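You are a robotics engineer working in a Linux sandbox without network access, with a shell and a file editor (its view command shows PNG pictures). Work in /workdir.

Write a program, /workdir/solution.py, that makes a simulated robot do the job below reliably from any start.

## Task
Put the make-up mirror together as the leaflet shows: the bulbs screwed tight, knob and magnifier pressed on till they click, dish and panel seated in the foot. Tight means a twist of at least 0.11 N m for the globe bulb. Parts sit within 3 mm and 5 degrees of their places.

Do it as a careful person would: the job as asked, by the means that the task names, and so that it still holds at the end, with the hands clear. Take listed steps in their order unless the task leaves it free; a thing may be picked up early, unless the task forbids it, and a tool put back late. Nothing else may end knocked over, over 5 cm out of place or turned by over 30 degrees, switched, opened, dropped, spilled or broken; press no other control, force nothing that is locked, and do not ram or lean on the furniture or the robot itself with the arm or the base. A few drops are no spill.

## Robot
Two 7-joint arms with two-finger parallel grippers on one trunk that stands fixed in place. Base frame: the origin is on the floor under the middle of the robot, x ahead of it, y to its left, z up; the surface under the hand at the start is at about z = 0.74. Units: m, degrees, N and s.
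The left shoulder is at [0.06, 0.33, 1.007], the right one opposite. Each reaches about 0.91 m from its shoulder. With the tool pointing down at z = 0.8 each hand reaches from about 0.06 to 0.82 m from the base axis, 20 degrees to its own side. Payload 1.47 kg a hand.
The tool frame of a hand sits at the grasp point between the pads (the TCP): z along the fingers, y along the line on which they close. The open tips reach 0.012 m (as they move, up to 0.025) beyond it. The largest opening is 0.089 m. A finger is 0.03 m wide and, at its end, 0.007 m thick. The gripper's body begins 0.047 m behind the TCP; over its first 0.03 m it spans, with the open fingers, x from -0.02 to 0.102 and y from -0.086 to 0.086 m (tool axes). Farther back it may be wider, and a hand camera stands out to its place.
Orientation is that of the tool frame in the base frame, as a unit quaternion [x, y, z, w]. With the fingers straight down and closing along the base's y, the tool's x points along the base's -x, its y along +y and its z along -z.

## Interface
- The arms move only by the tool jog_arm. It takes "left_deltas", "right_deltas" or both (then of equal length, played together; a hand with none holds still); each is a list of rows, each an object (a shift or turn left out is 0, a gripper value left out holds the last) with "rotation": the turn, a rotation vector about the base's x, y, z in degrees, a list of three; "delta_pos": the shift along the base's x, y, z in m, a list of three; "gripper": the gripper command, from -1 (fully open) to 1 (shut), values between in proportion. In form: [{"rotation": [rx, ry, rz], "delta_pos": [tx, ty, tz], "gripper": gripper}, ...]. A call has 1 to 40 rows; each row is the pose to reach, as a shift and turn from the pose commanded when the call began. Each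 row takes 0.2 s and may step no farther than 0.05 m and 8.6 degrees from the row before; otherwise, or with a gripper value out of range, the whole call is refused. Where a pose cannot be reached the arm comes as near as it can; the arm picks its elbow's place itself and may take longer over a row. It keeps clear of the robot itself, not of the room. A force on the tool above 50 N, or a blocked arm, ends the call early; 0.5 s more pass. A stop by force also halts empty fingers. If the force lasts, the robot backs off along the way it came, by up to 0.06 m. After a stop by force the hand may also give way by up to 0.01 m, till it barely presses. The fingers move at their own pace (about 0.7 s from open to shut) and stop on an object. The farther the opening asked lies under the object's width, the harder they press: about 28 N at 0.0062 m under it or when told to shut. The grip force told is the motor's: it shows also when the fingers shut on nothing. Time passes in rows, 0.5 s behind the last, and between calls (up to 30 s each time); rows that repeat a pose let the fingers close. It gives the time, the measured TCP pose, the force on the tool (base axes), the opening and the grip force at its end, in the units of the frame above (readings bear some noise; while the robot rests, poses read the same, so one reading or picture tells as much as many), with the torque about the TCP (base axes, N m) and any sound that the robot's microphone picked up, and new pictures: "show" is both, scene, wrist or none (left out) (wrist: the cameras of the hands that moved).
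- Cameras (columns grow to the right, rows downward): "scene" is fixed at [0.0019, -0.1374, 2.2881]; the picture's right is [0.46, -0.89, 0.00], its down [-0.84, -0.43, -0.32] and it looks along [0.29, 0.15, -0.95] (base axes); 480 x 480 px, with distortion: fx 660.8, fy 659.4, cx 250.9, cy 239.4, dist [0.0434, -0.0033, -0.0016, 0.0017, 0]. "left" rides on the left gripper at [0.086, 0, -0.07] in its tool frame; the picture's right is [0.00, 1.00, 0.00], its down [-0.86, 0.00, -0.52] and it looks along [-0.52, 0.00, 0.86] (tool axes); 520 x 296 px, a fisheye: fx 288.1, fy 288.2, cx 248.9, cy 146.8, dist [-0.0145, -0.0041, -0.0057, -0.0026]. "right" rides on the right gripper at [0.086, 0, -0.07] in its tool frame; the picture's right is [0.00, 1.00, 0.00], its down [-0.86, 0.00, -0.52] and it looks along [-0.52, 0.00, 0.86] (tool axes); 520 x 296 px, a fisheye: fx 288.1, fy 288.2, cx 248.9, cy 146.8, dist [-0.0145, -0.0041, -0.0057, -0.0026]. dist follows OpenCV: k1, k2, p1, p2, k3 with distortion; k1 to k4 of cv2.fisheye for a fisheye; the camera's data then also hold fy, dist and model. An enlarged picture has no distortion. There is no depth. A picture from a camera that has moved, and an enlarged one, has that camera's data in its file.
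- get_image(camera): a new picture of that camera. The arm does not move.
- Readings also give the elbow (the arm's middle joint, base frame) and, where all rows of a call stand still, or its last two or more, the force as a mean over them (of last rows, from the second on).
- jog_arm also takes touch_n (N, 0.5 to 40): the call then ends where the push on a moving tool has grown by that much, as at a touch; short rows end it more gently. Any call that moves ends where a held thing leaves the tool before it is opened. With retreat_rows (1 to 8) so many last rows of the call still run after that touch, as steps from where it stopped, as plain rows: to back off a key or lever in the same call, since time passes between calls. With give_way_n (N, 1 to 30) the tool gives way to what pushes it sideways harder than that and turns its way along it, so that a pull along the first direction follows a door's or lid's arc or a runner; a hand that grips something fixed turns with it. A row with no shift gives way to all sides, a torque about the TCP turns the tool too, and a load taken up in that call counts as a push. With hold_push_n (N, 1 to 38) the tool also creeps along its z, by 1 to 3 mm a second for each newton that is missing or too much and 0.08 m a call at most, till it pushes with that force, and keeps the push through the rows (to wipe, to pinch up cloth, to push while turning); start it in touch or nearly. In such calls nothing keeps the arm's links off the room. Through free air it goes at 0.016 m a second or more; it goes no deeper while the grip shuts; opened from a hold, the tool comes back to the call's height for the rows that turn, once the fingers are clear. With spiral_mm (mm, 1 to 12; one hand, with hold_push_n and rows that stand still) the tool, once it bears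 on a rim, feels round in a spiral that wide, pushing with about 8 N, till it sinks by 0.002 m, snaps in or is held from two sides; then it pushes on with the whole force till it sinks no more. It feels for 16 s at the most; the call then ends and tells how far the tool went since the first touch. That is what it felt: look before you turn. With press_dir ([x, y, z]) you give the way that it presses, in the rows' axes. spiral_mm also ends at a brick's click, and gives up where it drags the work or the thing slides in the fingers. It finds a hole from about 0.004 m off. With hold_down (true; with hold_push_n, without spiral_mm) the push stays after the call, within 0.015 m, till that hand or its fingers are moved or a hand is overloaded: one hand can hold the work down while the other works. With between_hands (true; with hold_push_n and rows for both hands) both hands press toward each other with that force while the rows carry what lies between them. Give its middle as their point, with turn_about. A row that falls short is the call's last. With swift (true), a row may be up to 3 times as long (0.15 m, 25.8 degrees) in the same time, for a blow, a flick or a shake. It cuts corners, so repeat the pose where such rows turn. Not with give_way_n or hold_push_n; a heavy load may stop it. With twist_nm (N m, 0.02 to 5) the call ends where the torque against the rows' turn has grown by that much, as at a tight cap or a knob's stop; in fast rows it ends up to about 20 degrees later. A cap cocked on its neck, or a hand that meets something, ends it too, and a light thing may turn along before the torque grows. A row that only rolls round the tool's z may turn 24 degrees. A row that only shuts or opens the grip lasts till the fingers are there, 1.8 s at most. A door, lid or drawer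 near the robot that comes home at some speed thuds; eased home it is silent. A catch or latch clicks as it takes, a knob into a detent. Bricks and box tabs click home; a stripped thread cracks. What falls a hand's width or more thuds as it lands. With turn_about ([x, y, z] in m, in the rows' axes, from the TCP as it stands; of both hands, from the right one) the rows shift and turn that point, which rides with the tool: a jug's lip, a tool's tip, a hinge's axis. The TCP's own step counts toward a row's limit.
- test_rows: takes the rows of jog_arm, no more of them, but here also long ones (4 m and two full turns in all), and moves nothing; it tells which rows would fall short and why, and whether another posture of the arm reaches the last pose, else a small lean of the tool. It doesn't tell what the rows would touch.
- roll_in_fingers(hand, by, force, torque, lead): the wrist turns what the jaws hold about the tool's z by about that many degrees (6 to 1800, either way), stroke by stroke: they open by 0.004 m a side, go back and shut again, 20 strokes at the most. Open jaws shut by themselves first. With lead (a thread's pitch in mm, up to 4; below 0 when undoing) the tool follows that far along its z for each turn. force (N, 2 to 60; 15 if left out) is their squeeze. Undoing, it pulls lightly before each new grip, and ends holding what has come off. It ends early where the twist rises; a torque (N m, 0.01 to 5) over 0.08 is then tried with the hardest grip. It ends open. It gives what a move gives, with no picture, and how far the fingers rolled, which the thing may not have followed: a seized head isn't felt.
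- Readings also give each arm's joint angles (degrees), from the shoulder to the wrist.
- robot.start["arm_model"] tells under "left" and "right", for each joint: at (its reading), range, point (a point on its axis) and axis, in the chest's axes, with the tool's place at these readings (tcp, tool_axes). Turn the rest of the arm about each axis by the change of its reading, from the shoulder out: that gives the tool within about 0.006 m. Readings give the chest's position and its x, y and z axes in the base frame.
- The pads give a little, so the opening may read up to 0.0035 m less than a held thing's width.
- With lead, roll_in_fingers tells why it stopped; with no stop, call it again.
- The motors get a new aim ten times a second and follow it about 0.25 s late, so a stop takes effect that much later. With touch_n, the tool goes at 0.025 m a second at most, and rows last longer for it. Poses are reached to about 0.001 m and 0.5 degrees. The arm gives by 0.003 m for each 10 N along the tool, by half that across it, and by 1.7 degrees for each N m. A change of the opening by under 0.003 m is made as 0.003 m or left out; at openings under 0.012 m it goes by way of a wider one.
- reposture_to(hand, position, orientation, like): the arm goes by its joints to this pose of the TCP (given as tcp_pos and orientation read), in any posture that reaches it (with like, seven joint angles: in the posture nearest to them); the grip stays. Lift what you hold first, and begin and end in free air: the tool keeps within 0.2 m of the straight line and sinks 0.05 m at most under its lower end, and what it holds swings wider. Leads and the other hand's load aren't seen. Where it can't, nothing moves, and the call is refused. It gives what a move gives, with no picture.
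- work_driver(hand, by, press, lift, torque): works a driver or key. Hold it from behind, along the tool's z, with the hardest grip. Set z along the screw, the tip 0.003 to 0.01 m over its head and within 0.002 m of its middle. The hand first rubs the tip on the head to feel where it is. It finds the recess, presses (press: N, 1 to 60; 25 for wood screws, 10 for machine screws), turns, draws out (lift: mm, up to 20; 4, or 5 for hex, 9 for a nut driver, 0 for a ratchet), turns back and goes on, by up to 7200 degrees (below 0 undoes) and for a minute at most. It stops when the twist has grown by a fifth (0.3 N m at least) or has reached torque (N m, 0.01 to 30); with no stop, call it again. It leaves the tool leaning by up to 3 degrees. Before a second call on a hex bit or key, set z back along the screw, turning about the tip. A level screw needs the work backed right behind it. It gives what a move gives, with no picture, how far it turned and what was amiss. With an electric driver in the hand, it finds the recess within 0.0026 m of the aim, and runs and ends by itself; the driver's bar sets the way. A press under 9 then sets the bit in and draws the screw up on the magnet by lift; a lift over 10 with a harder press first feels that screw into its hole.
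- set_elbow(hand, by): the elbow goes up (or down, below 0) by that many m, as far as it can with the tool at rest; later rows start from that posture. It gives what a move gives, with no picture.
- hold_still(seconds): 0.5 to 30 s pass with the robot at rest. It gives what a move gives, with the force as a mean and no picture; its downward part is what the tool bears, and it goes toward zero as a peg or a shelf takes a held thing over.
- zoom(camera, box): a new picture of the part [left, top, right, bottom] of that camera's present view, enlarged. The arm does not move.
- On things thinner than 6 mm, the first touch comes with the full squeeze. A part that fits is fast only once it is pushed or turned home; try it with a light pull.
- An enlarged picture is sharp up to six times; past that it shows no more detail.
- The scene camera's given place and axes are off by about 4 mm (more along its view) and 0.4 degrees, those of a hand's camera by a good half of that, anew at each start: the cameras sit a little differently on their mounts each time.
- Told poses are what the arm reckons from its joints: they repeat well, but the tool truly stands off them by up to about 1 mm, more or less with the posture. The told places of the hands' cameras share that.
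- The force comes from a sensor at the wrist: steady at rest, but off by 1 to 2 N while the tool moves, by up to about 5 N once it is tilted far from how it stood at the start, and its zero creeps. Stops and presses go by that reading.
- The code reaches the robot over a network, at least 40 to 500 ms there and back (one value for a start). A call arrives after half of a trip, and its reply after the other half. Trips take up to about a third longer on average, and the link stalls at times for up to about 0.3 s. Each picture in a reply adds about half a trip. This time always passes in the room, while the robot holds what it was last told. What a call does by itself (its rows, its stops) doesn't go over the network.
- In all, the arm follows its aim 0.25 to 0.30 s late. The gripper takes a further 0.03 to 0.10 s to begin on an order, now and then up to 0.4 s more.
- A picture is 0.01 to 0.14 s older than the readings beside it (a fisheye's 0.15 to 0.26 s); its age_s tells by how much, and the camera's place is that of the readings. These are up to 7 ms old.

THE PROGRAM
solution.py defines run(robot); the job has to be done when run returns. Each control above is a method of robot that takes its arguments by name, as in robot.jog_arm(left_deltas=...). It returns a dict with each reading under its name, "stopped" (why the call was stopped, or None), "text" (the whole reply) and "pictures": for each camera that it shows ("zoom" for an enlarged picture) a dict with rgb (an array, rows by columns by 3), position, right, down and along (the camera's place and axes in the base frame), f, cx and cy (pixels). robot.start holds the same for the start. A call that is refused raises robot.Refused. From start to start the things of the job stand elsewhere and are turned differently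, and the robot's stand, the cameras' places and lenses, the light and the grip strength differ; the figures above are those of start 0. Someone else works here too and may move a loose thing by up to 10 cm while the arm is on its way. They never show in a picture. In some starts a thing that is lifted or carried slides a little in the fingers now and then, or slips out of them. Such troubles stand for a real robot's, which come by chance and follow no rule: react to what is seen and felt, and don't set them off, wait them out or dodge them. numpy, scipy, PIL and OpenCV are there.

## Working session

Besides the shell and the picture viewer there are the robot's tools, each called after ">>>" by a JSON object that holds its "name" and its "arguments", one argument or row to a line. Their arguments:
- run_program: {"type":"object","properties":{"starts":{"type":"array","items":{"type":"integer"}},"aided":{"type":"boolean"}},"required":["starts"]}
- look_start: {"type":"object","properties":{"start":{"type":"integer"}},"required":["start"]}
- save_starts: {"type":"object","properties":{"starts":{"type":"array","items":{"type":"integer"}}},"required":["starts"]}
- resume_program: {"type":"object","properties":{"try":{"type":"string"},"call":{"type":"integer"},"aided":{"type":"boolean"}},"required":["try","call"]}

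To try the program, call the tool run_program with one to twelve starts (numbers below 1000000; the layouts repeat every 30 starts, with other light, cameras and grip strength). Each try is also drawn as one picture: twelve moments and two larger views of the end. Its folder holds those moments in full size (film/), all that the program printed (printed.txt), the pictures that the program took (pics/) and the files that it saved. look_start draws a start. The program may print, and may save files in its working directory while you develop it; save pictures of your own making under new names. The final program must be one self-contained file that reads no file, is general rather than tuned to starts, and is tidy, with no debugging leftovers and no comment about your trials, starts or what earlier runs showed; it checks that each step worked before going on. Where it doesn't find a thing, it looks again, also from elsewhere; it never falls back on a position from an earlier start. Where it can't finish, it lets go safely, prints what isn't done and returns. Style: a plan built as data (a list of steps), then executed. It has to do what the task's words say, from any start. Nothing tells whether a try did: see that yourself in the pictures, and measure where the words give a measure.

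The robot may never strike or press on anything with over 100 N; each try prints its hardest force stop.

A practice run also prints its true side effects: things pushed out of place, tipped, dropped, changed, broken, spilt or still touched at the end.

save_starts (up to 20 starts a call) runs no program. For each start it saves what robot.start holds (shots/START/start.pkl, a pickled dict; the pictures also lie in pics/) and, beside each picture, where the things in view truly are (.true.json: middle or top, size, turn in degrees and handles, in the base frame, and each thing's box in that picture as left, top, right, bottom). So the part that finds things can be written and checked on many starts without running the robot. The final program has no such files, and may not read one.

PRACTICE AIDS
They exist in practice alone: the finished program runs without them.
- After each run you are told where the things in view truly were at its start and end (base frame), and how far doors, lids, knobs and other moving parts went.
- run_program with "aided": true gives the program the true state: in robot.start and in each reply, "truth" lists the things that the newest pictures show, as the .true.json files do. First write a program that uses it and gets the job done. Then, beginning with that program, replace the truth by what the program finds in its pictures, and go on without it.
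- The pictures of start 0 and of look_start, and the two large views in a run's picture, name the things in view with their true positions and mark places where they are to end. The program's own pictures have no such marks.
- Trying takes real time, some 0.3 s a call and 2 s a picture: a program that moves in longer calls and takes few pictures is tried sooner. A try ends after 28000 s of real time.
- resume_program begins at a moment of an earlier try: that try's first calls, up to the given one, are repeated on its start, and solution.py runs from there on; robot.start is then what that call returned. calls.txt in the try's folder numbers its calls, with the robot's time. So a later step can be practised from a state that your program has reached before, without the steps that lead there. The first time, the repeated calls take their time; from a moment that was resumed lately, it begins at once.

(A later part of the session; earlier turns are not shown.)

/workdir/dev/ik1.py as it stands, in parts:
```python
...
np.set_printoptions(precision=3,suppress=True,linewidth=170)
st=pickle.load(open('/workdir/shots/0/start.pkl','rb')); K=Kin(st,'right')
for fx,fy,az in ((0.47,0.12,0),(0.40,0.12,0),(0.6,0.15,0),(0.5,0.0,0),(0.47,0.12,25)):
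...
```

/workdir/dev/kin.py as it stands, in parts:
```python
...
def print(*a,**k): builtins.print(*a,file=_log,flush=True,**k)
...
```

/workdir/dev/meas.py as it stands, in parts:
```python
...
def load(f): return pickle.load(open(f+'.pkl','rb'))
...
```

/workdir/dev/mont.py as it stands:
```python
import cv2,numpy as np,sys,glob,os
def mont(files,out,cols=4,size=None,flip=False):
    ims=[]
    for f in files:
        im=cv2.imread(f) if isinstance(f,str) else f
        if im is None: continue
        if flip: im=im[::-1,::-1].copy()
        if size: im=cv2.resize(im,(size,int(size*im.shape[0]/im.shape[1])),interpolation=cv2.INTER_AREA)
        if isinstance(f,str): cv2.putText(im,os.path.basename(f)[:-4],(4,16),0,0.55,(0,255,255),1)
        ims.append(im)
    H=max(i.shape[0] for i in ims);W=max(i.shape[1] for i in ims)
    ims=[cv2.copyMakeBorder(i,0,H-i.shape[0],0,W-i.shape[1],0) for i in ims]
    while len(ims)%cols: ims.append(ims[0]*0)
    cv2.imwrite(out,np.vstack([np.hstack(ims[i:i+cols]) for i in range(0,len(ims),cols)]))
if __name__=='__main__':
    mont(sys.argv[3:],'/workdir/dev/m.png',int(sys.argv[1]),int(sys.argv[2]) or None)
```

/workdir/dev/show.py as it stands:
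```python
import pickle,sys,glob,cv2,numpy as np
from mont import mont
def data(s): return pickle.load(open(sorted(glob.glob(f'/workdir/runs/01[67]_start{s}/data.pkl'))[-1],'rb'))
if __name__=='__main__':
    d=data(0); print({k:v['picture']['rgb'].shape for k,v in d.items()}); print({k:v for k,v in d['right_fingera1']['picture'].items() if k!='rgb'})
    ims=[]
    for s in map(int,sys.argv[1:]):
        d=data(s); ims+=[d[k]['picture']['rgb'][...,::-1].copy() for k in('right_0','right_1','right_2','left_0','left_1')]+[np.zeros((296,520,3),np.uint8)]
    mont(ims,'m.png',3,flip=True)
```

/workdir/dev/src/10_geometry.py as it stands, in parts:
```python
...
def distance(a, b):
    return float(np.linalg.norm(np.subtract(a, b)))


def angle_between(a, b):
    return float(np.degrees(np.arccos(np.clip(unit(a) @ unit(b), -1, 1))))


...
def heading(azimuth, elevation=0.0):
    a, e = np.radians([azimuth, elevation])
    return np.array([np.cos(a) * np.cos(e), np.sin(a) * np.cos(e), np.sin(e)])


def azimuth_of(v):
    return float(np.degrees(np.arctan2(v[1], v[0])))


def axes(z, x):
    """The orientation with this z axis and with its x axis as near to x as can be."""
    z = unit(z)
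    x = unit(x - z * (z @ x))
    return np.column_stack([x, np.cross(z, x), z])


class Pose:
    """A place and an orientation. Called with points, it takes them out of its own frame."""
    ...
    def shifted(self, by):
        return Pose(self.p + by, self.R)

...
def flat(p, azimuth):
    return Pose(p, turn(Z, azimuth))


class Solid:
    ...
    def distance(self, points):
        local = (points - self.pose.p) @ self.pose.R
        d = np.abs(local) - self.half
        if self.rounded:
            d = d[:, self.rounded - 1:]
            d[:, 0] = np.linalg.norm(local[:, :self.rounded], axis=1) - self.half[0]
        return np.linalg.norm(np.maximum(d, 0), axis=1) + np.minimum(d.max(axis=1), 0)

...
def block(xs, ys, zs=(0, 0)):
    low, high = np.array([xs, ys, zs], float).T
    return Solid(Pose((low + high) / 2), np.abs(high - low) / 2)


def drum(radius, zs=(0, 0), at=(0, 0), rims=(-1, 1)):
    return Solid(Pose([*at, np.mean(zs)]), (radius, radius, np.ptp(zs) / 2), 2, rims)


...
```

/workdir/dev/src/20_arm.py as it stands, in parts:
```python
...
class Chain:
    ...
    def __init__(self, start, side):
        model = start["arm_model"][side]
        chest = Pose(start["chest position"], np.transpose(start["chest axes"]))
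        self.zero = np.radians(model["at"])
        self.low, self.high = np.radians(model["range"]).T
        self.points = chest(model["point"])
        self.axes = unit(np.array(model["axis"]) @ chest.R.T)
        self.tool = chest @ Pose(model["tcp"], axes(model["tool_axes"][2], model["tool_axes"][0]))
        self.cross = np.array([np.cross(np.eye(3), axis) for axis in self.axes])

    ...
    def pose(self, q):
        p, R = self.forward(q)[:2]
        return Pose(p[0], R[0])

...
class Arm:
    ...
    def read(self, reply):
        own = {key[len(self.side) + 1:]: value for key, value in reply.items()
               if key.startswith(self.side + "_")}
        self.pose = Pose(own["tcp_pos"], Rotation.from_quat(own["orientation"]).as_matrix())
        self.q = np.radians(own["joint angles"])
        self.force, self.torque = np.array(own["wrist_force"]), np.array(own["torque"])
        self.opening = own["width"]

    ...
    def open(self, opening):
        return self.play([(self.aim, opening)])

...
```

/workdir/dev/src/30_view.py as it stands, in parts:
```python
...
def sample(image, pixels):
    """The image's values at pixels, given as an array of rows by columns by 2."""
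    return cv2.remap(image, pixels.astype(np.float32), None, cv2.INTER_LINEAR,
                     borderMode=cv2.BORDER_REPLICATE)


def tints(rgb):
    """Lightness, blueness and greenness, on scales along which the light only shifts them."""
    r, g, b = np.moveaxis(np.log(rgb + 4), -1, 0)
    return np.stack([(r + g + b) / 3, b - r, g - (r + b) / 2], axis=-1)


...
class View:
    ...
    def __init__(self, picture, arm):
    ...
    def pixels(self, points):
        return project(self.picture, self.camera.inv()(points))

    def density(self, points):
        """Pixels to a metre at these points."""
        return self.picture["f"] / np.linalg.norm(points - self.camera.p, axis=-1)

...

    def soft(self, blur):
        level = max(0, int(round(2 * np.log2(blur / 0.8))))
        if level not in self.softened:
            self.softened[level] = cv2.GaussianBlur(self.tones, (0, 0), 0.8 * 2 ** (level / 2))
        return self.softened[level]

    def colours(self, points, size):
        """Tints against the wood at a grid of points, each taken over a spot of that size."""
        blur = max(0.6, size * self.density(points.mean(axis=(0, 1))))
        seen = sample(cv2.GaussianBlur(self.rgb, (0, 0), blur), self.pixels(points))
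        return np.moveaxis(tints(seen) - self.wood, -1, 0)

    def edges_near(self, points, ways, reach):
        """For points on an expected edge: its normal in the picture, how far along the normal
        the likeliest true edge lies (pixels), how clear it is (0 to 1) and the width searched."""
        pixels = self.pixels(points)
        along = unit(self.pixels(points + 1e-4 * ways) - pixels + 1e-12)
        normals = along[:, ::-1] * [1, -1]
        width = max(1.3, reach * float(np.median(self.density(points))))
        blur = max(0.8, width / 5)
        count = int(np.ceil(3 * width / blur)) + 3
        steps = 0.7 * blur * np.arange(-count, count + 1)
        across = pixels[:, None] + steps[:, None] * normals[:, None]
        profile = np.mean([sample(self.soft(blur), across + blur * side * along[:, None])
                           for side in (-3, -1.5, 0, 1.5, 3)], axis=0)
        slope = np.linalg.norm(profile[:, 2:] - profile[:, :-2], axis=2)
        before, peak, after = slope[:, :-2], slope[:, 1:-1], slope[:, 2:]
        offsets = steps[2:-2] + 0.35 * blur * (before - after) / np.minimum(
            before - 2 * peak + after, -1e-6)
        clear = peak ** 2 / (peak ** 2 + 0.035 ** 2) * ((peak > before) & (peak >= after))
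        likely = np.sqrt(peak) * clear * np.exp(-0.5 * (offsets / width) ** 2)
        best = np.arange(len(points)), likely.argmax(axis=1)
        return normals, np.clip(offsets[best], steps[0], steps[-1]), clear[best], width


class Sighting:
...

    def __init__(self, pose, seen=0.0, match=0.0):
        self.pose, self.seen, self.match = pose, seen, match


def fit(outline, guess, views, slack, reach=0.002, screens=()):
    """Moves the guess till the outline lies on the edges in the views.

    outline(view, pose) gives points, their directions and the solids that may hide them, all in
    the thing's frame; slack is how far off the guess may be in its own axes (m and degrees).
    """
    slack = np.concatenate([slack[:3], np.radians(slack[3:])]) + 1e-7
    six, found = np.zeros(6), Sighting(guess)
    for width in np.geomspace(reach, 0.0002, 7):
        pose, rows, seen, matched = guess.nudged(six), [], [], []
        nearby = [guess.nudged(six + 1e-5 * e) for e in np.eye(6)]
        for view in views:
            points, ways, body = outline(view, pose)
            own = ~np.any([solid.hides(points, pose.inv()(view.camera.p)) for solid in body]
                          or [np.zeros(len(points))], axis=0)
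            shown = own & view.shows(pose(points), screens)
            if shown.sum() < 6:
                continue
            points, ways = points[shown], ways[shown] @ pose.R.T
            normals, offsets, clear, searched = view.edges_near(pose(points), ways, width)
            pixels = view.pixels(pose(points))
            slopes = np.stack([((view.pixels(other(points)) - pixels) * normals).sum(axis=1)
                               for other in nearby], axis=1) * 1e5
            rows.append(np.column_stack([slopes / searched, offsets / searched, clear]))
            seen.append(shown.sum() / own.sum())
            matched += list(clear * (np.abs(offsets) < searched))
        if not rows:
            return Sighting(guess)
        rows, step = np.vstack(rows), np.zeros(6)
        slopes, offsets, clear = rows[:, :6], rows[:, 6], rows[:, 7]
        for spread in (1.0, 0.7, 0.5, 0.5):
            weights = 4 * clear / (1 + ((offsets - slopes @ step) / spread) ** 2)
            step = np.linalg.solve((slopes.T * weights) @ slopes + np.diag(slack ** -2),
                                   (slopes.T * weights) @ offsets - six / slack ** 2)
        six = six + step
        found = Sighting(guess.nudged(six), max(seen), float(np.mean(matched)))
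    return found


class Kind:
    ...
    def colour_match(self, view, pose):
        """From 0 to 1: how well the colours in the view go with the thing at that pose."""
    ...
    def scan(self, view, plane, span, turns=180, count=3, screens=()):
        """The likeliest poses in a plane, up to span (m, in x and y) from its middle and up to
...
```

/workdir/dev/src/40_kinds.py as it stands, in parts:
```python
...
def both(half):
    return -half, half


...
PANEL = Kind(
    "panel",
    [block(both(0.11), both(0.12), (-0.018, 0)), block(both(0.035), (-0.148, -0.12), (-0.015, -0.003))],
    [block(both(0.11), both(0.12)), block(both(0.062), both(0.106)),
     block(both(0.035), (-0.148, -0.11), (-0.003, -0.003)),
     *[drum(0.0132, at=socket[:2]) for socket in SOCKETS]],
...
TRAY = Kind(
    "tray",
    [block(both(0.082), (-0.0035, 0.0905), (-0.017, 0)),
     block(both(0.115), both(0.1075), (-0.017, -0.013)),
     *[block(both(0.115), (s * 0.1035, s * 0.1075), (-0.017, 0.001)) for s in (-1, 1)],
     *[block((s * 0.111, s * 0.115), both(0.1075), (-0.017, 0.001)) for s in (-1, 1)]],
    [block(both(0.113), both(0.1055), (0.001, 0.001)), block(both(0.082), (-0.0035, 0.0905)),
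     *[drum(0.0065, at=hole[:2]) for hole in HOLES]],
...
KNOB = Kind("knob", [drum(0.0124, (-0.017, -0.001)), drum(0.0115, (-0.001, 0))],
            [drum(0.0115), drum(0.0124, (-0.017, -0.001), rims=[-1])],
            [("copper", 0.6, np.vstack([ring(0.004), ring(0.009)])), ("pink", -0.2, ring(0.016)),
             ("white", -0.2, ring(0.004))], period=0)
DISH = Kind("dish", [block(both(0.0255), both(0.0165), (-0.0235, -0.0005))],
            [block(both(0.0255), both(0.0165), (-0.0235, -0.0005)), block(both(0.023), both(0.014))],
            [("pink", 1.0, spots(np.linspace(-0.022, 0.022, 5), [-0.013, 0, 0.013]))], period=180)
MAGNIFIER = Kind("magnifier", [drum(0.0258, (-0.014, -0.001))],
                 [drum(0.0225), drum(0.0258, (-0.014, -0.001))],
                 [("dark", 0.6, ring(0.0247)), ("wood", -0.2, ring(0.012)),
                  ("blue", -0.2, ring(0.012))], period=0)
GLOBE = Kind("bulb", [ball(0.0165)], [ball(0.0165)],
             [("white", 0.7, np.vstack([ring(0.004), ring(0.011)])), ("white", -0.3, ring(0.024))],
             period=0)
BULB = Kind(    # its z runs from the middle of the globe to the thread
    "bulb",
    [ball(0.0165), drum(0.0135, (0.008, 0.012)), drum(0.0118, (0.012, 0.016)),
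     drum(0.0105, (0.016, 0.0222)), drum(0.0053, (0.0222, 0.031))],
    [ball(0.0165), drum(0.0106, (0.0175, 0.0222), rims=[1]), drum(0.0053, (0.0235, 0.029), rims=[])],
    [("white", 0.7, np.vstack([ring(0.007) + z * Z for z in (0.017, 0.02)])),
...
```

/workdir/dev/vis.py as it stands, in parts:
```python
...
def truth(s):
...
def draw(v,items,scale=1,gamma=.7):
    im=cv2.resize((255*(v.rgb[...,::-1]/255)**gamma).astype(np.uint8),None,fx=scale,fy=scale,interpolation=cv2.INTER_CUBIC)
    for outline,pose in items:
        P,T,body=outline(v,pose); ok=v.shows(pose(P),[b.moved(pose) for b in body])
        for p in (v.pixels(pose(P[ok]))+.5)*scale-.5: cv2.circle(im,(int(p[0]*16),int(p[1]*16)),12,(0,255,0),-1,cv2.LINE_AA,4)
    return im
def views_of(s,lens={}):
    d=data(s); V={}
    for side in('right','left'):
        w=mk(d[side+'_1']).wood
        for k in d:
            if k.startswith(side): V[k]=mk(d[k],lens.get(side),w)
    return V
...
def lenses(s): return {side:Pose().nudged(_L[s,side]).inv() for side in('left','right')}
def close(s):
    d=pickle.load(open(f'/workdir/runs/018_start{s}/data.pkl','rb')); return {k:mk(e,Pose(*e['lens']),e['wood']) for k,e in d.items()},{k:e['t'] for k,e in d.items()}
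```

View /workdir/dev/m.png

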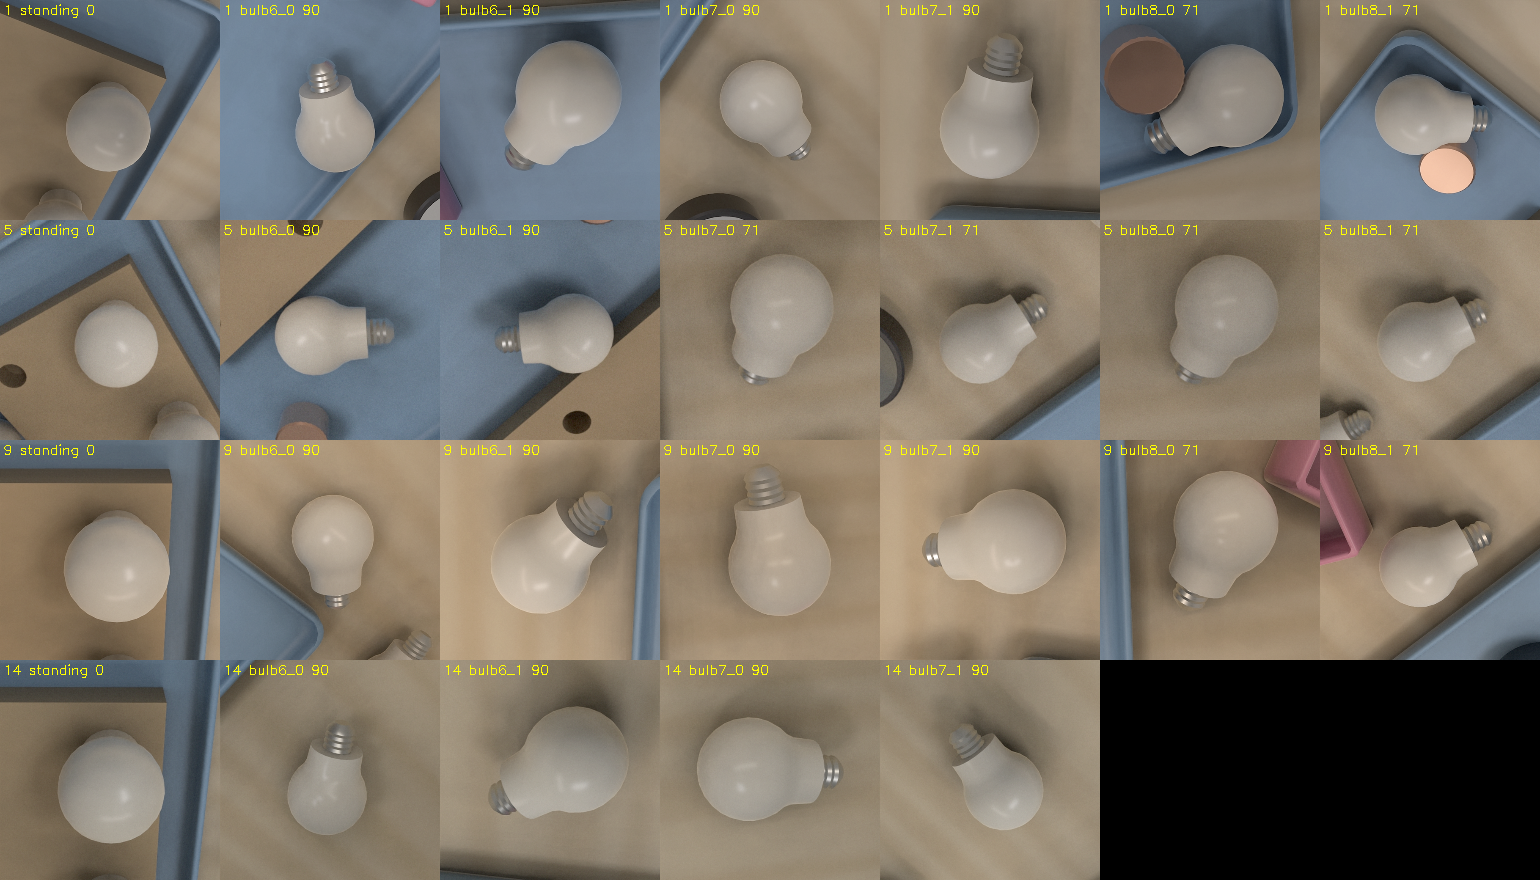

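```bash
cd /workdir/dev; cat > t5.py <<'E'
from vis import *
for s in map(int,sys.argv[1:]):
    V=views_of(s,lenses(s)); T=truth(s)['bulb']; t0=time.time()
    for k in ('right_0','right_1'):
        out=[]
        for g in GLOBE.scan(V[k],flat([.5,-.2,.768],0),(.3,.3),count=10):
            f=fit(GLOBE.outline,g,[V[k]],[.004,.004,.008,0,0,0]); col=GLOBE.colour_match(V[k],f.pose)
            d=min(T,key=lambda t:distance(t.p,f.pose.p)); e=distance(d.p,f.pose.p)
            out.append('%s%.0f m%.2f c%.2f s%.1f'%('' if e<.015 else 'X',e*1000,f.match,col,f.seen))
        print(s,k,len(T),' | '.join(out))
    print('   %.1fs'%(time.time()-t0))
E
python3 t5.py 0 1 5 9 14 17
```

```text
0 right_0 6 6 m0.94 c0.97 s1.0 | 8 m0.89 c0.97 s1.0 | 8 m0.93 c1.00 s1.0 | 12 m0.71 c0.99 s1.0 | 2 m0.65 c0.97 s1.0 | X92 m0.59 c0.78 s1.0 | 9 m0.85 c0.98 s0.7 | X78 m0.59 c0.79 s1.0 | X114 m0.51 c0.81 s1.0 | X90 m0.37 c0.83 s1.0
0 right_1 6 8 m0.95 c1.00 s1.0 | 7 m0.94 c0.98 s1.0 | 7 m0.94 c0.97 s1.0 | 8 m0.77 c0.98 s1.0 | 5 m0.78 c0.96 s1.0 | X90 m0.39 c0.82 s1.0 | X112 m0.39 c0.77 s1.0 | X232 m0.30 c0.79 s1.0 | X128 m0.34 c0.77 s1.0 | X148 m0.21 c0.77 s1.0
   0.6s
1 right_0 6 7 m0.95 c0.98 s1.0 | 11 m0.51 c1.00 s1.0 | 9 m0.81 c0.97 s1.0 | 6 m0.86 c0.98 s1.0 | 6 m0.66 c0.98 s1.0 | X151 m0.58 c0.78 s1.0 | X124 m0.41 c0.81 s1.0 | X143 m0.66 c0.72 s1.0 | X90 m0.51 c0.79 s1.0 | X184 m0.39 c0.58 s1.0
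1 right_1 6 7 m0.96 c0.97 s1.0 | 9 m0.97 c0.98 s1.0 | 9 m0.95 c0.98 s1.0 | 6 m0.85 c0.98 s1.0 | 12 m0.65 c0.98 s1.0 | 6 m0.75 c0.96 s1.0 | X80 m0.36 c0.90 s1.0 | X86 m0.45 c0.90 s1.0 | X71 m0.44 c0.89 s1.0 | X75 m0.42 c0.87 s1.0
   0.5s
5 right_0 6 8 m0.95 c1.00 s1.0 | 12 m0.87 c1.00 s1.0 | X18 m0.78 c1.00 s1.0 | 5 m0.81 c0.95 s1.0 | X66 m0.37 c0.32 s1.0 | 12 m0.58 c0.99 s0.8 | X82 m0.44 c0.81 s1.0 | X167 m0.42 c0.81 s1.0 | X288 m0.27 c0.80 s1.0 | X95 m0.34 c0.80 s0.8
5 right_1 6 8 m0.95 c1.00 s1.0 | 9 m0.96 c1.00 s1.0 | 11 m0.94 c1.00 s1.0 | 12 m0.71 c0.96 s1.0 | 6 m0.77 c0.96 s1.0 | 11 m0.56 c0.96 s1.0 | X66 m0.52 c0.90 s1.0 | X60 m0.51 c0.89 s1.0 | X141 m0.48 c0.83 s1.0 | X84 m0.34 c0.81 s1.0
   0.5s
9 right_0 6 9 m0.95 c0.97 s1.0 | 8 m0.94 c0.96 s1.0 | 12 m0.86 c0.97 s1.0 | 11 m0.80 c0.99 s1.0 | 8 m0.75 c0.99 s1.0 | 10 m0.56 c0.97 s1.0 | X114 m0.47 c0.84 s1.0 | X122 m0.36 c0.83 s1.0 | X128 m0.45 c0.77 s1.0 | X106 m0.43 c0.30 s1.0
9 right_1 6 9 m0.97 c1.00 s1.0 | 9 m0.97 c0.99 s1.0 | 3 m0.71 c1.00 s1.0 | 12 m0.83 c0.96 s1.0 | 1 m0.76 c1.00 s1.0 | X119 m0.40 c0.83 s1.0 | X115 m0.50 c0.85 s1.0 | X159 m0.48 c0.79 s1.0 | X150 m0.61 c0.73 s1.0 | X321 m0.56 c0.71 s1.0
   0.5s
14 right_0 6 9 m0.55 c0.98 s1.0 | 4 m0.74 c0.96 s1.0 | X22 m0.76 c0.93 s0.9 | 11 m0.85 c0.93 s0.8 | X126 m0.51 c0.31 s1.0 | X17 m0.76 c0.99 s0.6 | X149 m0.42 c0.76 s1.0 | X292 m0.26 c0.71 s1.0 | X117 m0.56 c0.30 s1.0 | X321 m0.27 c0.69 s1.0
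14 right_1 6 7 m0.95 c0.97 s1.0 | 7 m0.93 c0.98 s1.0 | 12 m0.84 c0.97 s1.0 | 2 m0.61 c1.00 s1.0 | 5 m0.83 c0.95 s1.0 | 6 m0.85 c0.99 s1.0 | X72 m0.52 c0.87 s1.0 | X83 m0.56 c0.87 s1.0 | X92 m0.37 c0.83 s1.0 | X126 m0.53 c0.31 s1.0
   0.5s
17 right_0 6 9 m0.96 c1.00 s1.0 | 5 m0.95 c0.97 s1.0 | 13 m0.92 c1.00 s1.0 | 7 m0.93 c0.97 s1.0 | 15 m0.82 c0.99 s1.0 | 12 m0.73 c0.99 s1.0 | X69 m0.53 c0.87 s1.0 | X81 m0.55 c0.87 s1.0 | X171 m0.58 c0.74 s1.0 | X81 m0.55 c0.32 s1.0
17 right_1 6 10 m0.96 c1.00 s1.0 | 12 m0.96 c1.00 s1.0 | 7 m0.96 c0.99 s1.0 | 8 m0.95 c0.99 s1.0 | 8 m0.95 c0.99 s1.0 | 13 m0.71 c0.95 s1.0 | X172 m0.50 c0.76 s1.0 | X122 m0.45 c0.77 s1.0 | X224 m0.44 c0.82 s1.0 | X153 m0.46 c0.73 s1.0
   0.5s
```

```bash
cd /workdir; cat runs/0{07,08,10,11,12,13,14}_start0/log.txt runs/006_start0/printed.txt | grep ">>" | sed 's/[0-9][0-9.]*/N/g' | sort | uniq -c | sort -rn | cut -c1-460 | head -14; grep -v ">>" runs/014_start0/log.txt | head -32 | cut -c1-120; cat runs/013_start0/log.txt | head -40 | cut -c1-120
```

```text
     12    >> jog_arm ['right hand out of reach, approached as far as the arm can: row N (row N: joint N at its end (N is at the shoulder); short by N m and N degrees)']
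      9    >> jog_arm ["right hand out of reach, approached as far as the arm can: row N (row N: the arm would meet the robot's body; short by N m and N degrees)"]
      1    >> jog_arm ['heard: snap']
trial -120 0 0
MOVE [0.4405 0.034  0.896 ] 128.3 r [0.4311, 0.0338, 0.8957] F [-0.2, -0.5, -0.2] T [0.01, -0.01, 0.13] w 0.0328 27.8 ST
   touch [0.4311, 0.0338, 0.8957] [-0.2, -0.5, -0.2] 0.01 STOP
   push 0 [0.4314, 0.0336, 0.8959] [-2.1, 0.6, -3.0] 0.02 
   pull [0.43, 0.0335, 0.8963] [1.2, 0.7, -3.3] 0.02 
   push 15 [0.4313, 0.0336, 0.8961] [-1.9, 0.4, -1.8] 0.01 
   pull [0.4294, 0.0333, 0.8963] [0.5, -0.4, -1.0] 0.03 
   push 45 [0.4316, 0.0337, 0.896] [-2.6, -0.2, 0.2] 0.01 
   pull [0.4305, 0.0332, 0.8958] [4.0, 0.4, -2.1] 0.02 
   undone [0.4277, 0.0334, 0.8961] [0.4, -0.4, -0.1] 0.02 
   out [0.4173, 0.0335, 0.8963] [0.4, -0.6, -0.1] 0.02 
trial -240 0 0
MOVE [0.4405 0.034  0.896 ] 147.8 r [0.431, 0.0337, 0.8961] F [0.2, -0.1, -0.8] T [0.02, 0.03, 0.12] w 0.0328 28.5 STOP
   touch [0.431, 0.0337, 0.8961] [0.2, -0.1, -0.8] 0.02 STOP
   push 0 [0.4312, 0.0337, 0.8962] [-4.0, -1.8, -1.1] 0.01 
   pull [0.4299, 0.0335, 0.8961] [4.5, 2.6, -4.4] 0.0 
   undone [0.428, 0.0338, 0.8965] [0.4, -0.4, -0.3] 0.02 
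   out [0.4181, 0.0337, 0.8964] [0.5, -0.4, -0.2] 0.02 
trial -60 0 0
MOVE [0.4405 0.034  0.896 ] 160.9 r [0.4295, 0.0334, 0.8971] F [0.2, -0.6, 0.1] T [0.02, 0.03, 0.08] w 0.0328 27.7 STOP
   touch [0.4295, 0.0334, 0.8971] [0.2, -0.6, 0.1] 0.02 STOP
   push 0 [0.4298, 0.0334, 0.897] [-3.8, -1.8, -0.3] 0.03 
   pull [0.4274, 0.0342, 0.8988] [0.3, -0.5, 0.0] 0.02 
   push 15 [0.4301, 0.0335, 0.8977] [-6.3, -2.9, 0.1] 0.01 
   pull [0.4273, 0.0345, 0.8984] [0.5, -0.1, 0.2] 0.01 
   push 45 [0.4304, 0.0334, 0.8967] [-4.0, -1.5, -0.3] 0.02 
   pull [0.4291, 0.0334, 0.897] [3.2, -0.5, -3.6] -0.02 
   undone [0.4274, 0.0335, 0.8981] [0.8, -0.7, -3.0] 0.02 
   out [0.4246, 0.0348, 0.8993] [0.4, -0.4, 0.1] 0.02 
trial -120 0.002 0
MOVE [0.4405 0.034  0.898 ] 176.7 r [0.4298, 0.0335, 0.8982] F [-0.2, -1.3, -1.2] T [0.02, 0.07, 0.01] w 0.0332 27.5 STO
   touch [0.4298, 0.0335, 0.8982] [-0.2, -1.3, -1.2] 0.02 STOP
grip 0.042 191.7 r [0.4471, 0.0335, 0.8958] F [0.3, -0.4, 0.3] T [0.02, 0.06, 0.08] w 0.042 0.0 
grip 0.000 193.6 r [0.4361, 0.0341, 0.8955] F [-0.3, -1.2, 0.2] T [0.02, 0.02, 0.08] w 0.0328 27.8 
0 0 [0.01, 0.11, 0.08] [0.7, -0.1, 0.3] 47.8 0.0328
0 1 [0.03, 0.05, 0.07] [0.5, -0.2, 0.2] 57.5 0.0328
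0 2 [0.02, 0.1, 0.06] [0.4, -0.6, 0.5] 67.7 0.0328
0 3 [0.02, 0.14, 0.07] [0.1, -0.6, 0.3] 77.6 0.0328
0 4 [0.03, 0.1, 0.07] [0.6, -0.4, 0.9] 87.1 0.0328
0 5 [0.02, 0.06, 0.04] [0.7, -0.5, 0.5] 97.3 0.0328
0 6 [0.02, 0.01, 0.08] [0.3, -0.5, 0.7] 107.1 0.0328
0 7 [0.02, 0.03, 0.1] [0.1, -1.0, 0.5] 117.0 0.0328
0 8 [0.0, 0.01, 0.08] [0.4, -0.9, 0.1] 126.9 0.0328
0 9 [0.03, 0.08, 0.09] [0.4, -0.7, 0.5] 136.9 0.0328
0 10 [0.01, 0.06, 0.09] [-0.3, -1.3, 2.9] 146.7 0.0328
0 11 [0.01, -0.07, 0.06] [0.0, -1.3, 2.7] 156.4 0.0328
      bulb [0.458, 0.034, 0.896] -90.0 90 [0.874, 0.918]
grip 0.042 207.7 r [0.4369, 0.0343, 0.8958] F [0.4, -0.5, 0.2] T [0.02, 0.03, 0.09] w 0.0424 0.0 
grip 0.000 213.4 r [0.4372, 0.0345, 0.8953] F [-0.1, -1.4, 0.1] T [0.0, 0.09, 0.09] w 0.0328 28.1 
1 0 [0.04, 0.07, 0.07] [0.5, -0.3, 0.1] 47.3 0.0328
1 1 [0.03, 0.09, 0.08] [-0.5, -1.0, 0.1] 57.3 0.0328
1 2 [0.01, 0.13, 0.08] [-0.7, -1.8, 0.1] 67.3 0.0328
1 3 [0.01, 0.1, 0.07] [-0.6, -1.3, 0.0] 77.4 0.0328
1 4 [0.02, 0.14, 0.05] [-0.5, -1.2, 0.2] 87.1 0.0328
1 5 [0.03, 0.12, 0.05] [-0.7, -1.5, 0.2] 96.9 0.0328
1 6 [0.01, 0.09, 0.08] [-0.9, -2.1, 0.0] 107.0 0.0328
1 7 [0.01, 0.06, 0.08] [-2.0, -2.5, 0.4] 116.7 0.0328
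1 8 [0.03, 0.04, 0.07] [0.0, -1.4, 0.3] 126.6 0.0328
1 9 [0.0, 0.05, 0.09] [-0.3, -1.5, 3.0] 136.7 0.0328
1 10 [0.01, 0.07, 0.13] [-2.1, -3.3, 4.3] 146.7 0.0328
1 11 [-0.01, 0.02, 0.1] [-0.4, -1.8, 3.0] 156.8 0.0328
      bulb [0.459, 0.034, 0.896] 88.0 90 [0.879, 0.913]
grip 0.042 228.3 r [0.4385, 0.0347, 0.8961] F [0.4, -0.3, 0.2] T [0.02, 0.03, 0.07] w 0.0424 0.1 
grip 0.000 234.0 r [0.4386, 0.034, 0.8957] F [0.1, 0.4, 0.2] T [0.01, 0.08, 0.08] w 0.0328 27.5 
2 0 [0.03, 0.08, 0.07] [0.2, -0.3, 0.0] 47.5 0.0328
2 1 [0.03, -0.01, 0.08] [0.4, -0.3, 0.1] 57.1 0.0328
2 2 [0.02, 0.03, 0.04] [0.3, -0.3, 0.0] 67.1 0.0328
2 3 [0.02, 0.02, 0.07] [0.6, -0.3, 0.3] 76.8 0.0328
2 4 [0.02, 0.03, 0.06] [0.4, -0.2, 0.5] 87.1 0.0328
2 5 [0.03, 0.03, 0.05] [0.3, -0.4, 0.4] 97.0 0.0328
2 6 [0.03, 0.01, 0.07] [-1.1, -1.5, 0.9] 106.7 0.0328
2 7 [0.0, 0.01, 0.05] [0.0, -0.4, 0.3] 116.8 0.0328
```

```bash
cd /workdir/dev; python3 - <<'E'
import pickle,re
st=pickle.load(open('/workdir/shots/0/start.pkl','rb'))
print(st['arm_model']['right']['range'], st.keys())
p='src/30_view.py'; s=open(p).read()
s=s.replace('''    def soft(self, blur):
        level = max(0, int(round(2 * np.log2(blur / 0.8))))
        if level not in self.softened:
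            self.softened[level] = cv2.GaussianBlur(self.tones, (0, 0), 0.8 * 2 ** (level / 2))
        return self.softened[level]

    def colours(self, points, size):
        """Tints against the wood at a grid of points, each taken over a spot of that size."""
        blur = max(0.6, size * self.density(points.mean(axis=(0, 1))))
        seen = sample(cv2.GaussianBlur(self.rgb, (0, 0), blur), self.pixels(points))
        return np.moveaxis(tints(seen) - self.wood, -1, 0)
''','''    def soft(self, blur, layer="tones"):
        level = max(0, int(round(2 * np.log2(blur / 0.8))))
        if (layer, level) not in self.softened:
            self.softened[layer, level] = cv2.GaussianBlur(getattr(self, layer), (0, 0),
                                                           0.8 * 2 ** (level / 2))
        return self.softened[layer, level]

    def colours(self, points, size):
        """Tints against the wood at a grid of points, each taken over a spot of that size."""
        soft = self.soft(size * self.density(points.mean(axis=(0, 1))), "rgb")
        return np.moveaxis(tints(sample(soft, self.pixels(points))) - self.wood, -1, 0)
''')
s=s.replace('''        width = max(1.3, reach * float(np.median(self.density(points))))
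        blur = max(0.8, width / 5)
''','''        density = float(np.median(self.density(points)))
        width = max(1.3, reach * density)
        blur = max(0.8, width / 5, 0.00025 * density)
''')
s=s.replace("np.geomspace(reach, 0.0002, 7)","np.geomspace(reach, 0.0004, 6)")
s=s.replace("matched += list(clear * (np.abs(offsets) < searched))","matched += list(clear * (np.abs(offsets) < 1.3 * searched))")
s=s.replace('''    def __init__(self, pose, seen=0.0, match=0.0):
        self.pose, self.seen, self.match = pose, seen, match
''','''    def __init__(self, pose, seen=0.0, matched=()):
        self.pose, self.seen = pose, seen
        self.match = sum(matched) / max(1, len(matched))
        self.evidence = sum(matched) - 0.35 * len(matched)
''')
s=s.replace("max(seen), float(np.mean(matched)))","max(seen), matched)")
open(p,'w').write(s)
p='src/40_kinds.py'; s=open(p).read()
s=s.replace("[block(both(0.0255), both(0.0165), (-0.0235, -0.0005)), block(both(0.023), both(0.014))]","[block(both(0.0258), both(0.0168), (-0.0235, -0.0005)), block(both(0.0232), both(0.0143))]")
s=s.replace("[drum(0.0225), drum(0.0258","[drum(0.023), drum(0.0258").replace("[drum(0.0115), drum(0.0124, (-0.017, -0.001), rims=[-1])]","[drum(0.0115), drum(0.0122, (-0.017, -0.001), rims=[-1])]")
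s=s.replace("[block(both(0.113), both(0.1055), (0.001, 0.001)), block(both(0.082)","[block(both(0.111), both(0.1035), (0.001, 0.001)), block(both(0.082)")
open(p,'w').write(s)
E
cat > t6.py <<'E'
from vis import *
def fit_bulb(views, middle, floor):
    middle = fit(GLOBE.outline, Pose(middle), views, [0.005, 0.005, 0.01*(len(views)>1), 0, 0, 0], 0.003).pose.p
    guesses = [Pose(middle, axes(heading(azimuth, rise), heading(azimuth + 90))) for rise in (0, -19, -50, -85) for azimuth in range(0, 360, 12)
               if middle[2] + 0.0325 * np.sin(np.radians(rise)) > floor - 0.003]
    guesses.sort(key=lambda pose: -sum(BULB.colour_match(view, pose) for view in views))
    R=[fit(BULB.outline, guess, views, [0.002, 0.002, 0.002, 12, 12, 0]) for guess in guesses[:8]]
    return max(R,key=lambda f:f.evidence)
ims=[]
for s in (1,4,5,9,14):
    V,T=close(s); TT=truth(s); o=[]
    for k,K in(('knob',KNOB),('dish',DISH),('magnifier',MAGNIFIER),('tray',TRAY),('trayz',TRAY),('panel',PANEL),('panelz',PANEL)):
        if k not in V or K.name not in TT: continue
        t=TT[K.name]; f=fit(K.outline,t.shifted([.002,-.002,0]),[V[k]],[.004,.004,0,0,0,4 if K.period else 0],.004)
        o.append('%s %s m%.2f c%.2f'%(k[:6],(1000*(f.pose.p-t.p))[:2].round(1),f.match,K.colour_match(V[k],f.pose)))
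    print(s,*o)
    for k in V:
        if k.startswith('bulb') and k.endswith('0'):
            t=min(TT['bulb'],key=lambda b:distance(b.p,T[k]['centre'])); o=[]
            for vs in ([V[k],V[k[:-1]+'1']],[V[k]],[V[k[:-1]+'1']]):
                t0=time.time(); f=fit_bulb(vs,t.p+[.002,.001,.003*(len(vs)>1)],t.p[2]-.0165)
                o.append('%s %.1fdeg m%.2f e%.0f %.1fs'%((1000*(f.pose.p-t.p)).round(1),angle_between(f.pose.z,t.z),f.match,f.evidence,time.time()-t0))
                if len(vs)>1: ims+=[cv2.resize(draw(v,[(BULB.outline,f.pose)]),(300,300)) for v in vs]
            print('   ',k,' | '.join(o))
mont(ims[:15],'m.png',5)
E
python3 t6.py
```

```text
[[-175.0, 175.0], [-116.0, 118.0], [-175.0, 175.0], [-3.0, 181.0], [-175.0, 175.0], [-95.0, 178.0], [-175.0, 175.0]] dict_keys(['stopped', 'text', 'clock', 'left_tcp_pos', 'left_orientation', 'left_wrist_force', 'left_torque', 'left_width', 'left_finger_force', 'left_joint angles', 'left_elbow', 'right_tcp_pos', 'right_orientation', 'right_wrist_force', 'right_torque', 'right_width', 'right_finger_force', 'right_joint angles', 'right_elbow', 'chest position', 'chest axes', 'pictures', 'arm_model'])
1 knob [1.4 0.3] m0.67 c1.00 dish [ 0.2 -0.8] m0.78 c1.00 magnif [1.1 0.5] m0.84 c0.85 tray [ 0.2 -0.8] m0.73 c0.88 trayz [ 1.1 -0.7] m0.61 c0.95 panel [0.8 0.4] m0.93 c0.97 panelz [1. 1.] m0.93 c1.00
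    bulb6_0 [-4.7  1.   0.6] 39.6deg m0.81 e58 0.3s | [-5.1  0.2 -0.6] 39.8deg m0.87 e37 0.1s | [-4.4  1.9 -0. ] 38.9deg m0.94 e33 0.1s
    bulb7_0 [-0.  -0.4  0.5] 1.9deg m0.85 e62 0.3s | [-0.1 -0.6  0.3] 4.7deg m0.94 e33 0.1s | [ 0.2 -0.  -0. ] 1.7deg m0.86 e36 0.1s
    bulb8_0 [5.2 1.6 0.3] 44.8deg m0.80 e56 0.3s | [ 4.5  1.1 -1.1] 46.8deg m0.83 e30 0.1s | [ 6.6  1.9 -1.8] 40.2deg m0.90 e34 0.1s
4 knob [ 0.1 -0.1] m0.72 c1.00 dish [ 0.1 -0.2] m0.77 c1.00 magnif [-0.  -0.2] m0.81 c0.79 tray [-0.4 -0.8] m0.70 c1.00 trayz [ 0.3 -0.5] m0.61 c1.00 panel [-0.   0.2] m0.96 c0.94 panelz [0.2 0.2] m0.94 c0.94
    bulb6_0 [  2.5 -11.1   0. ] 86.8deg m0.78 e53 0.3s | [  2.7 -10.9   0.1] 60.2deg m0.71 e16 0.1s | [ 4.6 -5.6 -0.2] 77.2deg m0.39 e2 0.1s
    bulb7_0 [-2.8 -4.8  9.5] 67.8deg m0.33 e-2 0.3s | [-6.6 -7.3  2.9] 64.1deg m0.66 e15 0.1s | [-0.9 -3.8 -0.4] 72.9deg m0.34 e-1 0.1s
    bulb8_0 [10.3  4.  -0.9] 90.1deg m0.77 e59 0.3s | [10.   4.  -0.8] 107.3deg m0.69 e19 0.1s | [1.5 2.4 0.3] 51.9deg m0.32 e-1 0.1s
5 knob [-0.8 -0.4] m0.70 c1.00 dish [-0.5  0.3] m0.79 c1.00 magnif [-0.9  0.2] m0.77 c0.84 tray [-1.1 -0.3] m0.71 c0.97 trayz [-0.9  0.2] m0.52 c1.00 panel [-0.6  0. ] m0.92 c1.00 panelz [-0.   0.9] m0.90 c1.00
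    bulb6_0 [ 0.   0.3 -1.2] 3.0deg m0.75 e54 0.3s | [-0.7 -0.6 -3.5] 3.4deg m0.92 e43 0.1s | [ 0.1  0.9 -2.1] 4.8deg m0.86 e33 0.1s
    bulb7_0 [ 0.9 -2.2  0.4] 41.6deg m0.25 e-12 0.3s | [-0.1 -7.  -1.4] 44.5deg m0.41 e3 0.1s | [ 0.8 -0.1  2.1] 63.8deg m0.25 e-5 0.1s
    bulb8_0 [ 1.7 -3.7  0.8] 34.8deg m0.30 e-5 0.3s | [ 1.  -6.4 -0.3] 35.2deg m0.39 e2 0.1s | [ 0.9 -6.2 -1.1] 80.1deg m0.32 e-2 0.1s
9 knob [-0.2  0.7] m0.69 c1.00 dish [0.5 0.8] m0.77 c1.00 magnif [-0.3  0.5] m0.87 c0.82 tray [-0.1  0.5] m0.73 c0.98 trayz [0.7 0.6] m0.62 c1.00 panel [ 0.5 -0.3] m0.92 c0.97 panelz [0.9 0.3] m0.91 c0.97
    bulb6_0 [0.4 0.1 0.9] 1.4deg m0.69 e44 0.3s | [ 0.5 -0.3  0. ] 5.8deg m0.94 e33 0.1s | [ 0.1  0.7 -0.1] 1.4deg m0.84 e35 0.1s
    bulb7_0 [-0.4  0.   1.1] 0.7deg m0.75 e51 0.3s | [-0.5 -1.  -0.6] 0.6deg m0.86 e36 0.1s | [-0.1  0.4  0.1] 5.6deg m0.92 e31 0.1s
    bulb8_0 [ 0.2 -0.6  4.5] 35.1deg m0.25 e-11 0.3s | [-1.5 -4.1 -0.8] 53.7deg m0.40 e3 0.1s | [ 0.6 -1.   0.3] 48.5deg m0.33 e-1 0.1s
14 knob [0.9 0.6] m0.69 c1.00 dish [ 0.1 -0.3] m0.78 c1.00 magnif [0.8 0.7] m0.83 c0.80 tray [ 0.  -0.3] m0.72 c0.94 trayz [ 0.6 -0.2] m0.56 c0.65 panel [0.8 0.3] m0.95 c1.00 panelz [1.  0.7] m0.96 c1.00
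    bulb6_0 [-0.6  0.4  0.1] 1.8deg m0.56 e27 0.3s | [-0.8  0.1 -0.3] 1.5deg m0.77 e29 0.1s | [ 0.9  0.6 -0.3] 7.8deg m0.85 e28 0.1s
    bulb7_0 [-0.1  0.6  1.4] 0.3deg m0.70 e45 0.3s | [-0.9  0.5 -0.3] 6.9deg m0.94 e33 0.1s | [ 1.1  0.4 -0.4] 1.6deg m0.85 e36 0.1s
```

```bash
cd /workdir/dev; cat > t6.py <<'E'
from vis import *
def fit_bulb(views, middle, floor):
    middle = fit(GLOBE.outline, Pose(middle), views, [0.003, 0.003, 0.005*(len(views)>1), 0, 0, 0], 0.002).pose.p
    guesses = [Pose(middle, axes(heading(azimuth, rise), heading(azimuth + 90))) for rise in (0, -19, -50, -85) for azimuth in range(0, 360, 12)
               if middle[2] + 0.0325 * np.sin(np.radians(rise)) > floor - 0.003]
    guesses.sort(key=lambda pose: -sum(BULB.colour_match(view, pose) for view in views))
    R=[fit(BULB.outline, guess, views, [0.002, 0.002, 0.002, 12, 12, 0]) for guess in guesses[:8]]
    return max(R,key=lambda f:f.evidence)
ims=[]
for s in (1,4,5,9,14):
    V,T=close(s); TT=truth(s); o=[]
    for k in V:
        if k.startswith('bulb') and k.endswith('0'):
            c=np.array(T[k]['centre']); o=[]; fl=.744 if c[2]>.759 or (s,k)==(1,'bulb8_0') else .74
            for vs in ([V[k],V[k[:-1]+'1']],[V[k]],[V[k[:-1]+'1']]):
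                g=GLOBE.scan(vs[0],flat([*c[:2],fl+.0165],0),.015)[0]
                t0=time.time(); f=fit_bulb(vs,g.p,fl)
                o.append('%s az%.0f t%.0f m%.2f e%.0f'%((1000*(f.pose([0,0,.008])-c)).round(1),azimuth_of(f.pose.z),angle_between(f.pose.z,-Z),f.match,f.evidence))
                if len(vs)>1: ims+=[cv2.resize(draw(v,[(BULB.outline,f.pose)]),(260,260)) for v in vs]
            print(s,k,T[k]['yaw'],T[k]['tilt'],' | '.join(o))
mont(ims[4:22],'m.png',6)
E
python3 t6.py
```

```text
1 bulb6_0 96.0 90 [ 0.5 -0.3  0.8] az56 t91 m0.81 e58 | [ 0.2 -1.1 -0.4] az56 t91 m0.87 e37 | [ 0.7  0.7 -0.7] az57 t85 m0.92 e31
1 bulb7_0 -100.0 90 [-0.1 -0.3  0.8] az-101 t92 m0.85 e62 | [-0.1 -0.5 -0.3] az-100 t85 m0.94 e33 | [ 0.1 -0.   0.2] az-101 t92 m0.84 e34
1 bulb8_0 85.0 71 [-0.5  0.1  1.6] az130 t81 m0.80 e57 | [-1.4 -0.5  0.6] az131 t83 m0.83 e30 | [ 1.3  0.5 -1.4] az127 t74 m0.90 e34
4 bulb6_0 -33.0 71 [-0.4 -0.5  0. ] az61 t70 m0.86 e63 | [-0.4 -1.3 -1.4] az62 t72 m0.83 e34 | [-0.2 -0.2 -0.8] az61 t68 m0.90 e29
4 bulb7_0 -92.0 90 [-0.8 -1.  -0.6] az-2 t91 m0.79 e58 | [-1.  -1.1 -1.1] az-1 t91 m0.82 e33 | [-0.2 -0.8 -0.8] az-5 t95 m0.80 e28
4 bulb8_0 69.0 90 [-0.  -0.6 -0.8] az159 t91 m0.77 e59 | [-0.1 -1.9 -3. ] az160 t89 m0.84 e37 | [ 0.4  0.1 -2.2] az159 t91 m0.78 e30
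5 bulb6_0 -37.0 90 [-0.2 -0.1 -1.2] az-40 t90 m0.75 e54 | [-1.  -0.9 -3.5] az-40 t89 m0.92 e43 | [-0.3  0.4 -1.8] az-41 t92 m0.86 e33
5 bulb7_0 -99.0 71 [-0.1 -0.9 -0.8] az165 t71 m0.65 e35 | [ 0.5 -1.7 -1.3] az168 t67 m0.91 e30 | [-0.1 -0.1 -2.1] az167 t73 m0.87 e39
5 bulb8_0 -93.0 71 [-0.3 -1.3 -0.3] az158 t70 m0.67 e38 | [ 0.2 -2.2 -1. ] az161 t66 m0.91 e30 | [-1.  -0.8 -0.5] az161 t76 m0.86 e39
9 bulb6_0 -131.0 90 [0.3 0.2 1. ] az-132 t91 m0.69 e44 | [ 0.7 -0.4 -0.7] az-129 t84 m0.93 e33 | [0.  0.7 0.1] az-131 t91 m0.84 e35
9 bulb7_0 12.0 90 [-0.4 -0.1  1.1] az11 t90 m0.75 e51 | [-0.5 -0.9 -0.5] az12 t91 m0.86 e36 | [-0.2  0.5 -0.6] az13 t84 m0.92 e31
9 bulb8_0 -109.0 71 [-0.1  0.4  0.9] az161 t71 m0.77 e51 | [-0.2 -0.7 -0.8] az163 t67 m0.93 e34 | [-0.4  0.7  0.3] az162 t74 m0.91 e43
14 bulb6_0 35.0 90 [-0.1  0.5  0. ] az34 t87 m0.55 e25 | [-0.8  0.2 -0.1] az35 t91 m0.77 e29 | [ 0.6  0.9 -1.2] az38 t83 m0.85 e28
14 bulb7_0 -99.0 90 [-0.1  0.6  1.4] az-99 t90 m0.70 e45 | [-1.4  0.6 -1.2] az-102 t83 m0.94 e33 | [ 0.9  0.3 -0.1] az-100 t91 m0.85 e36
```

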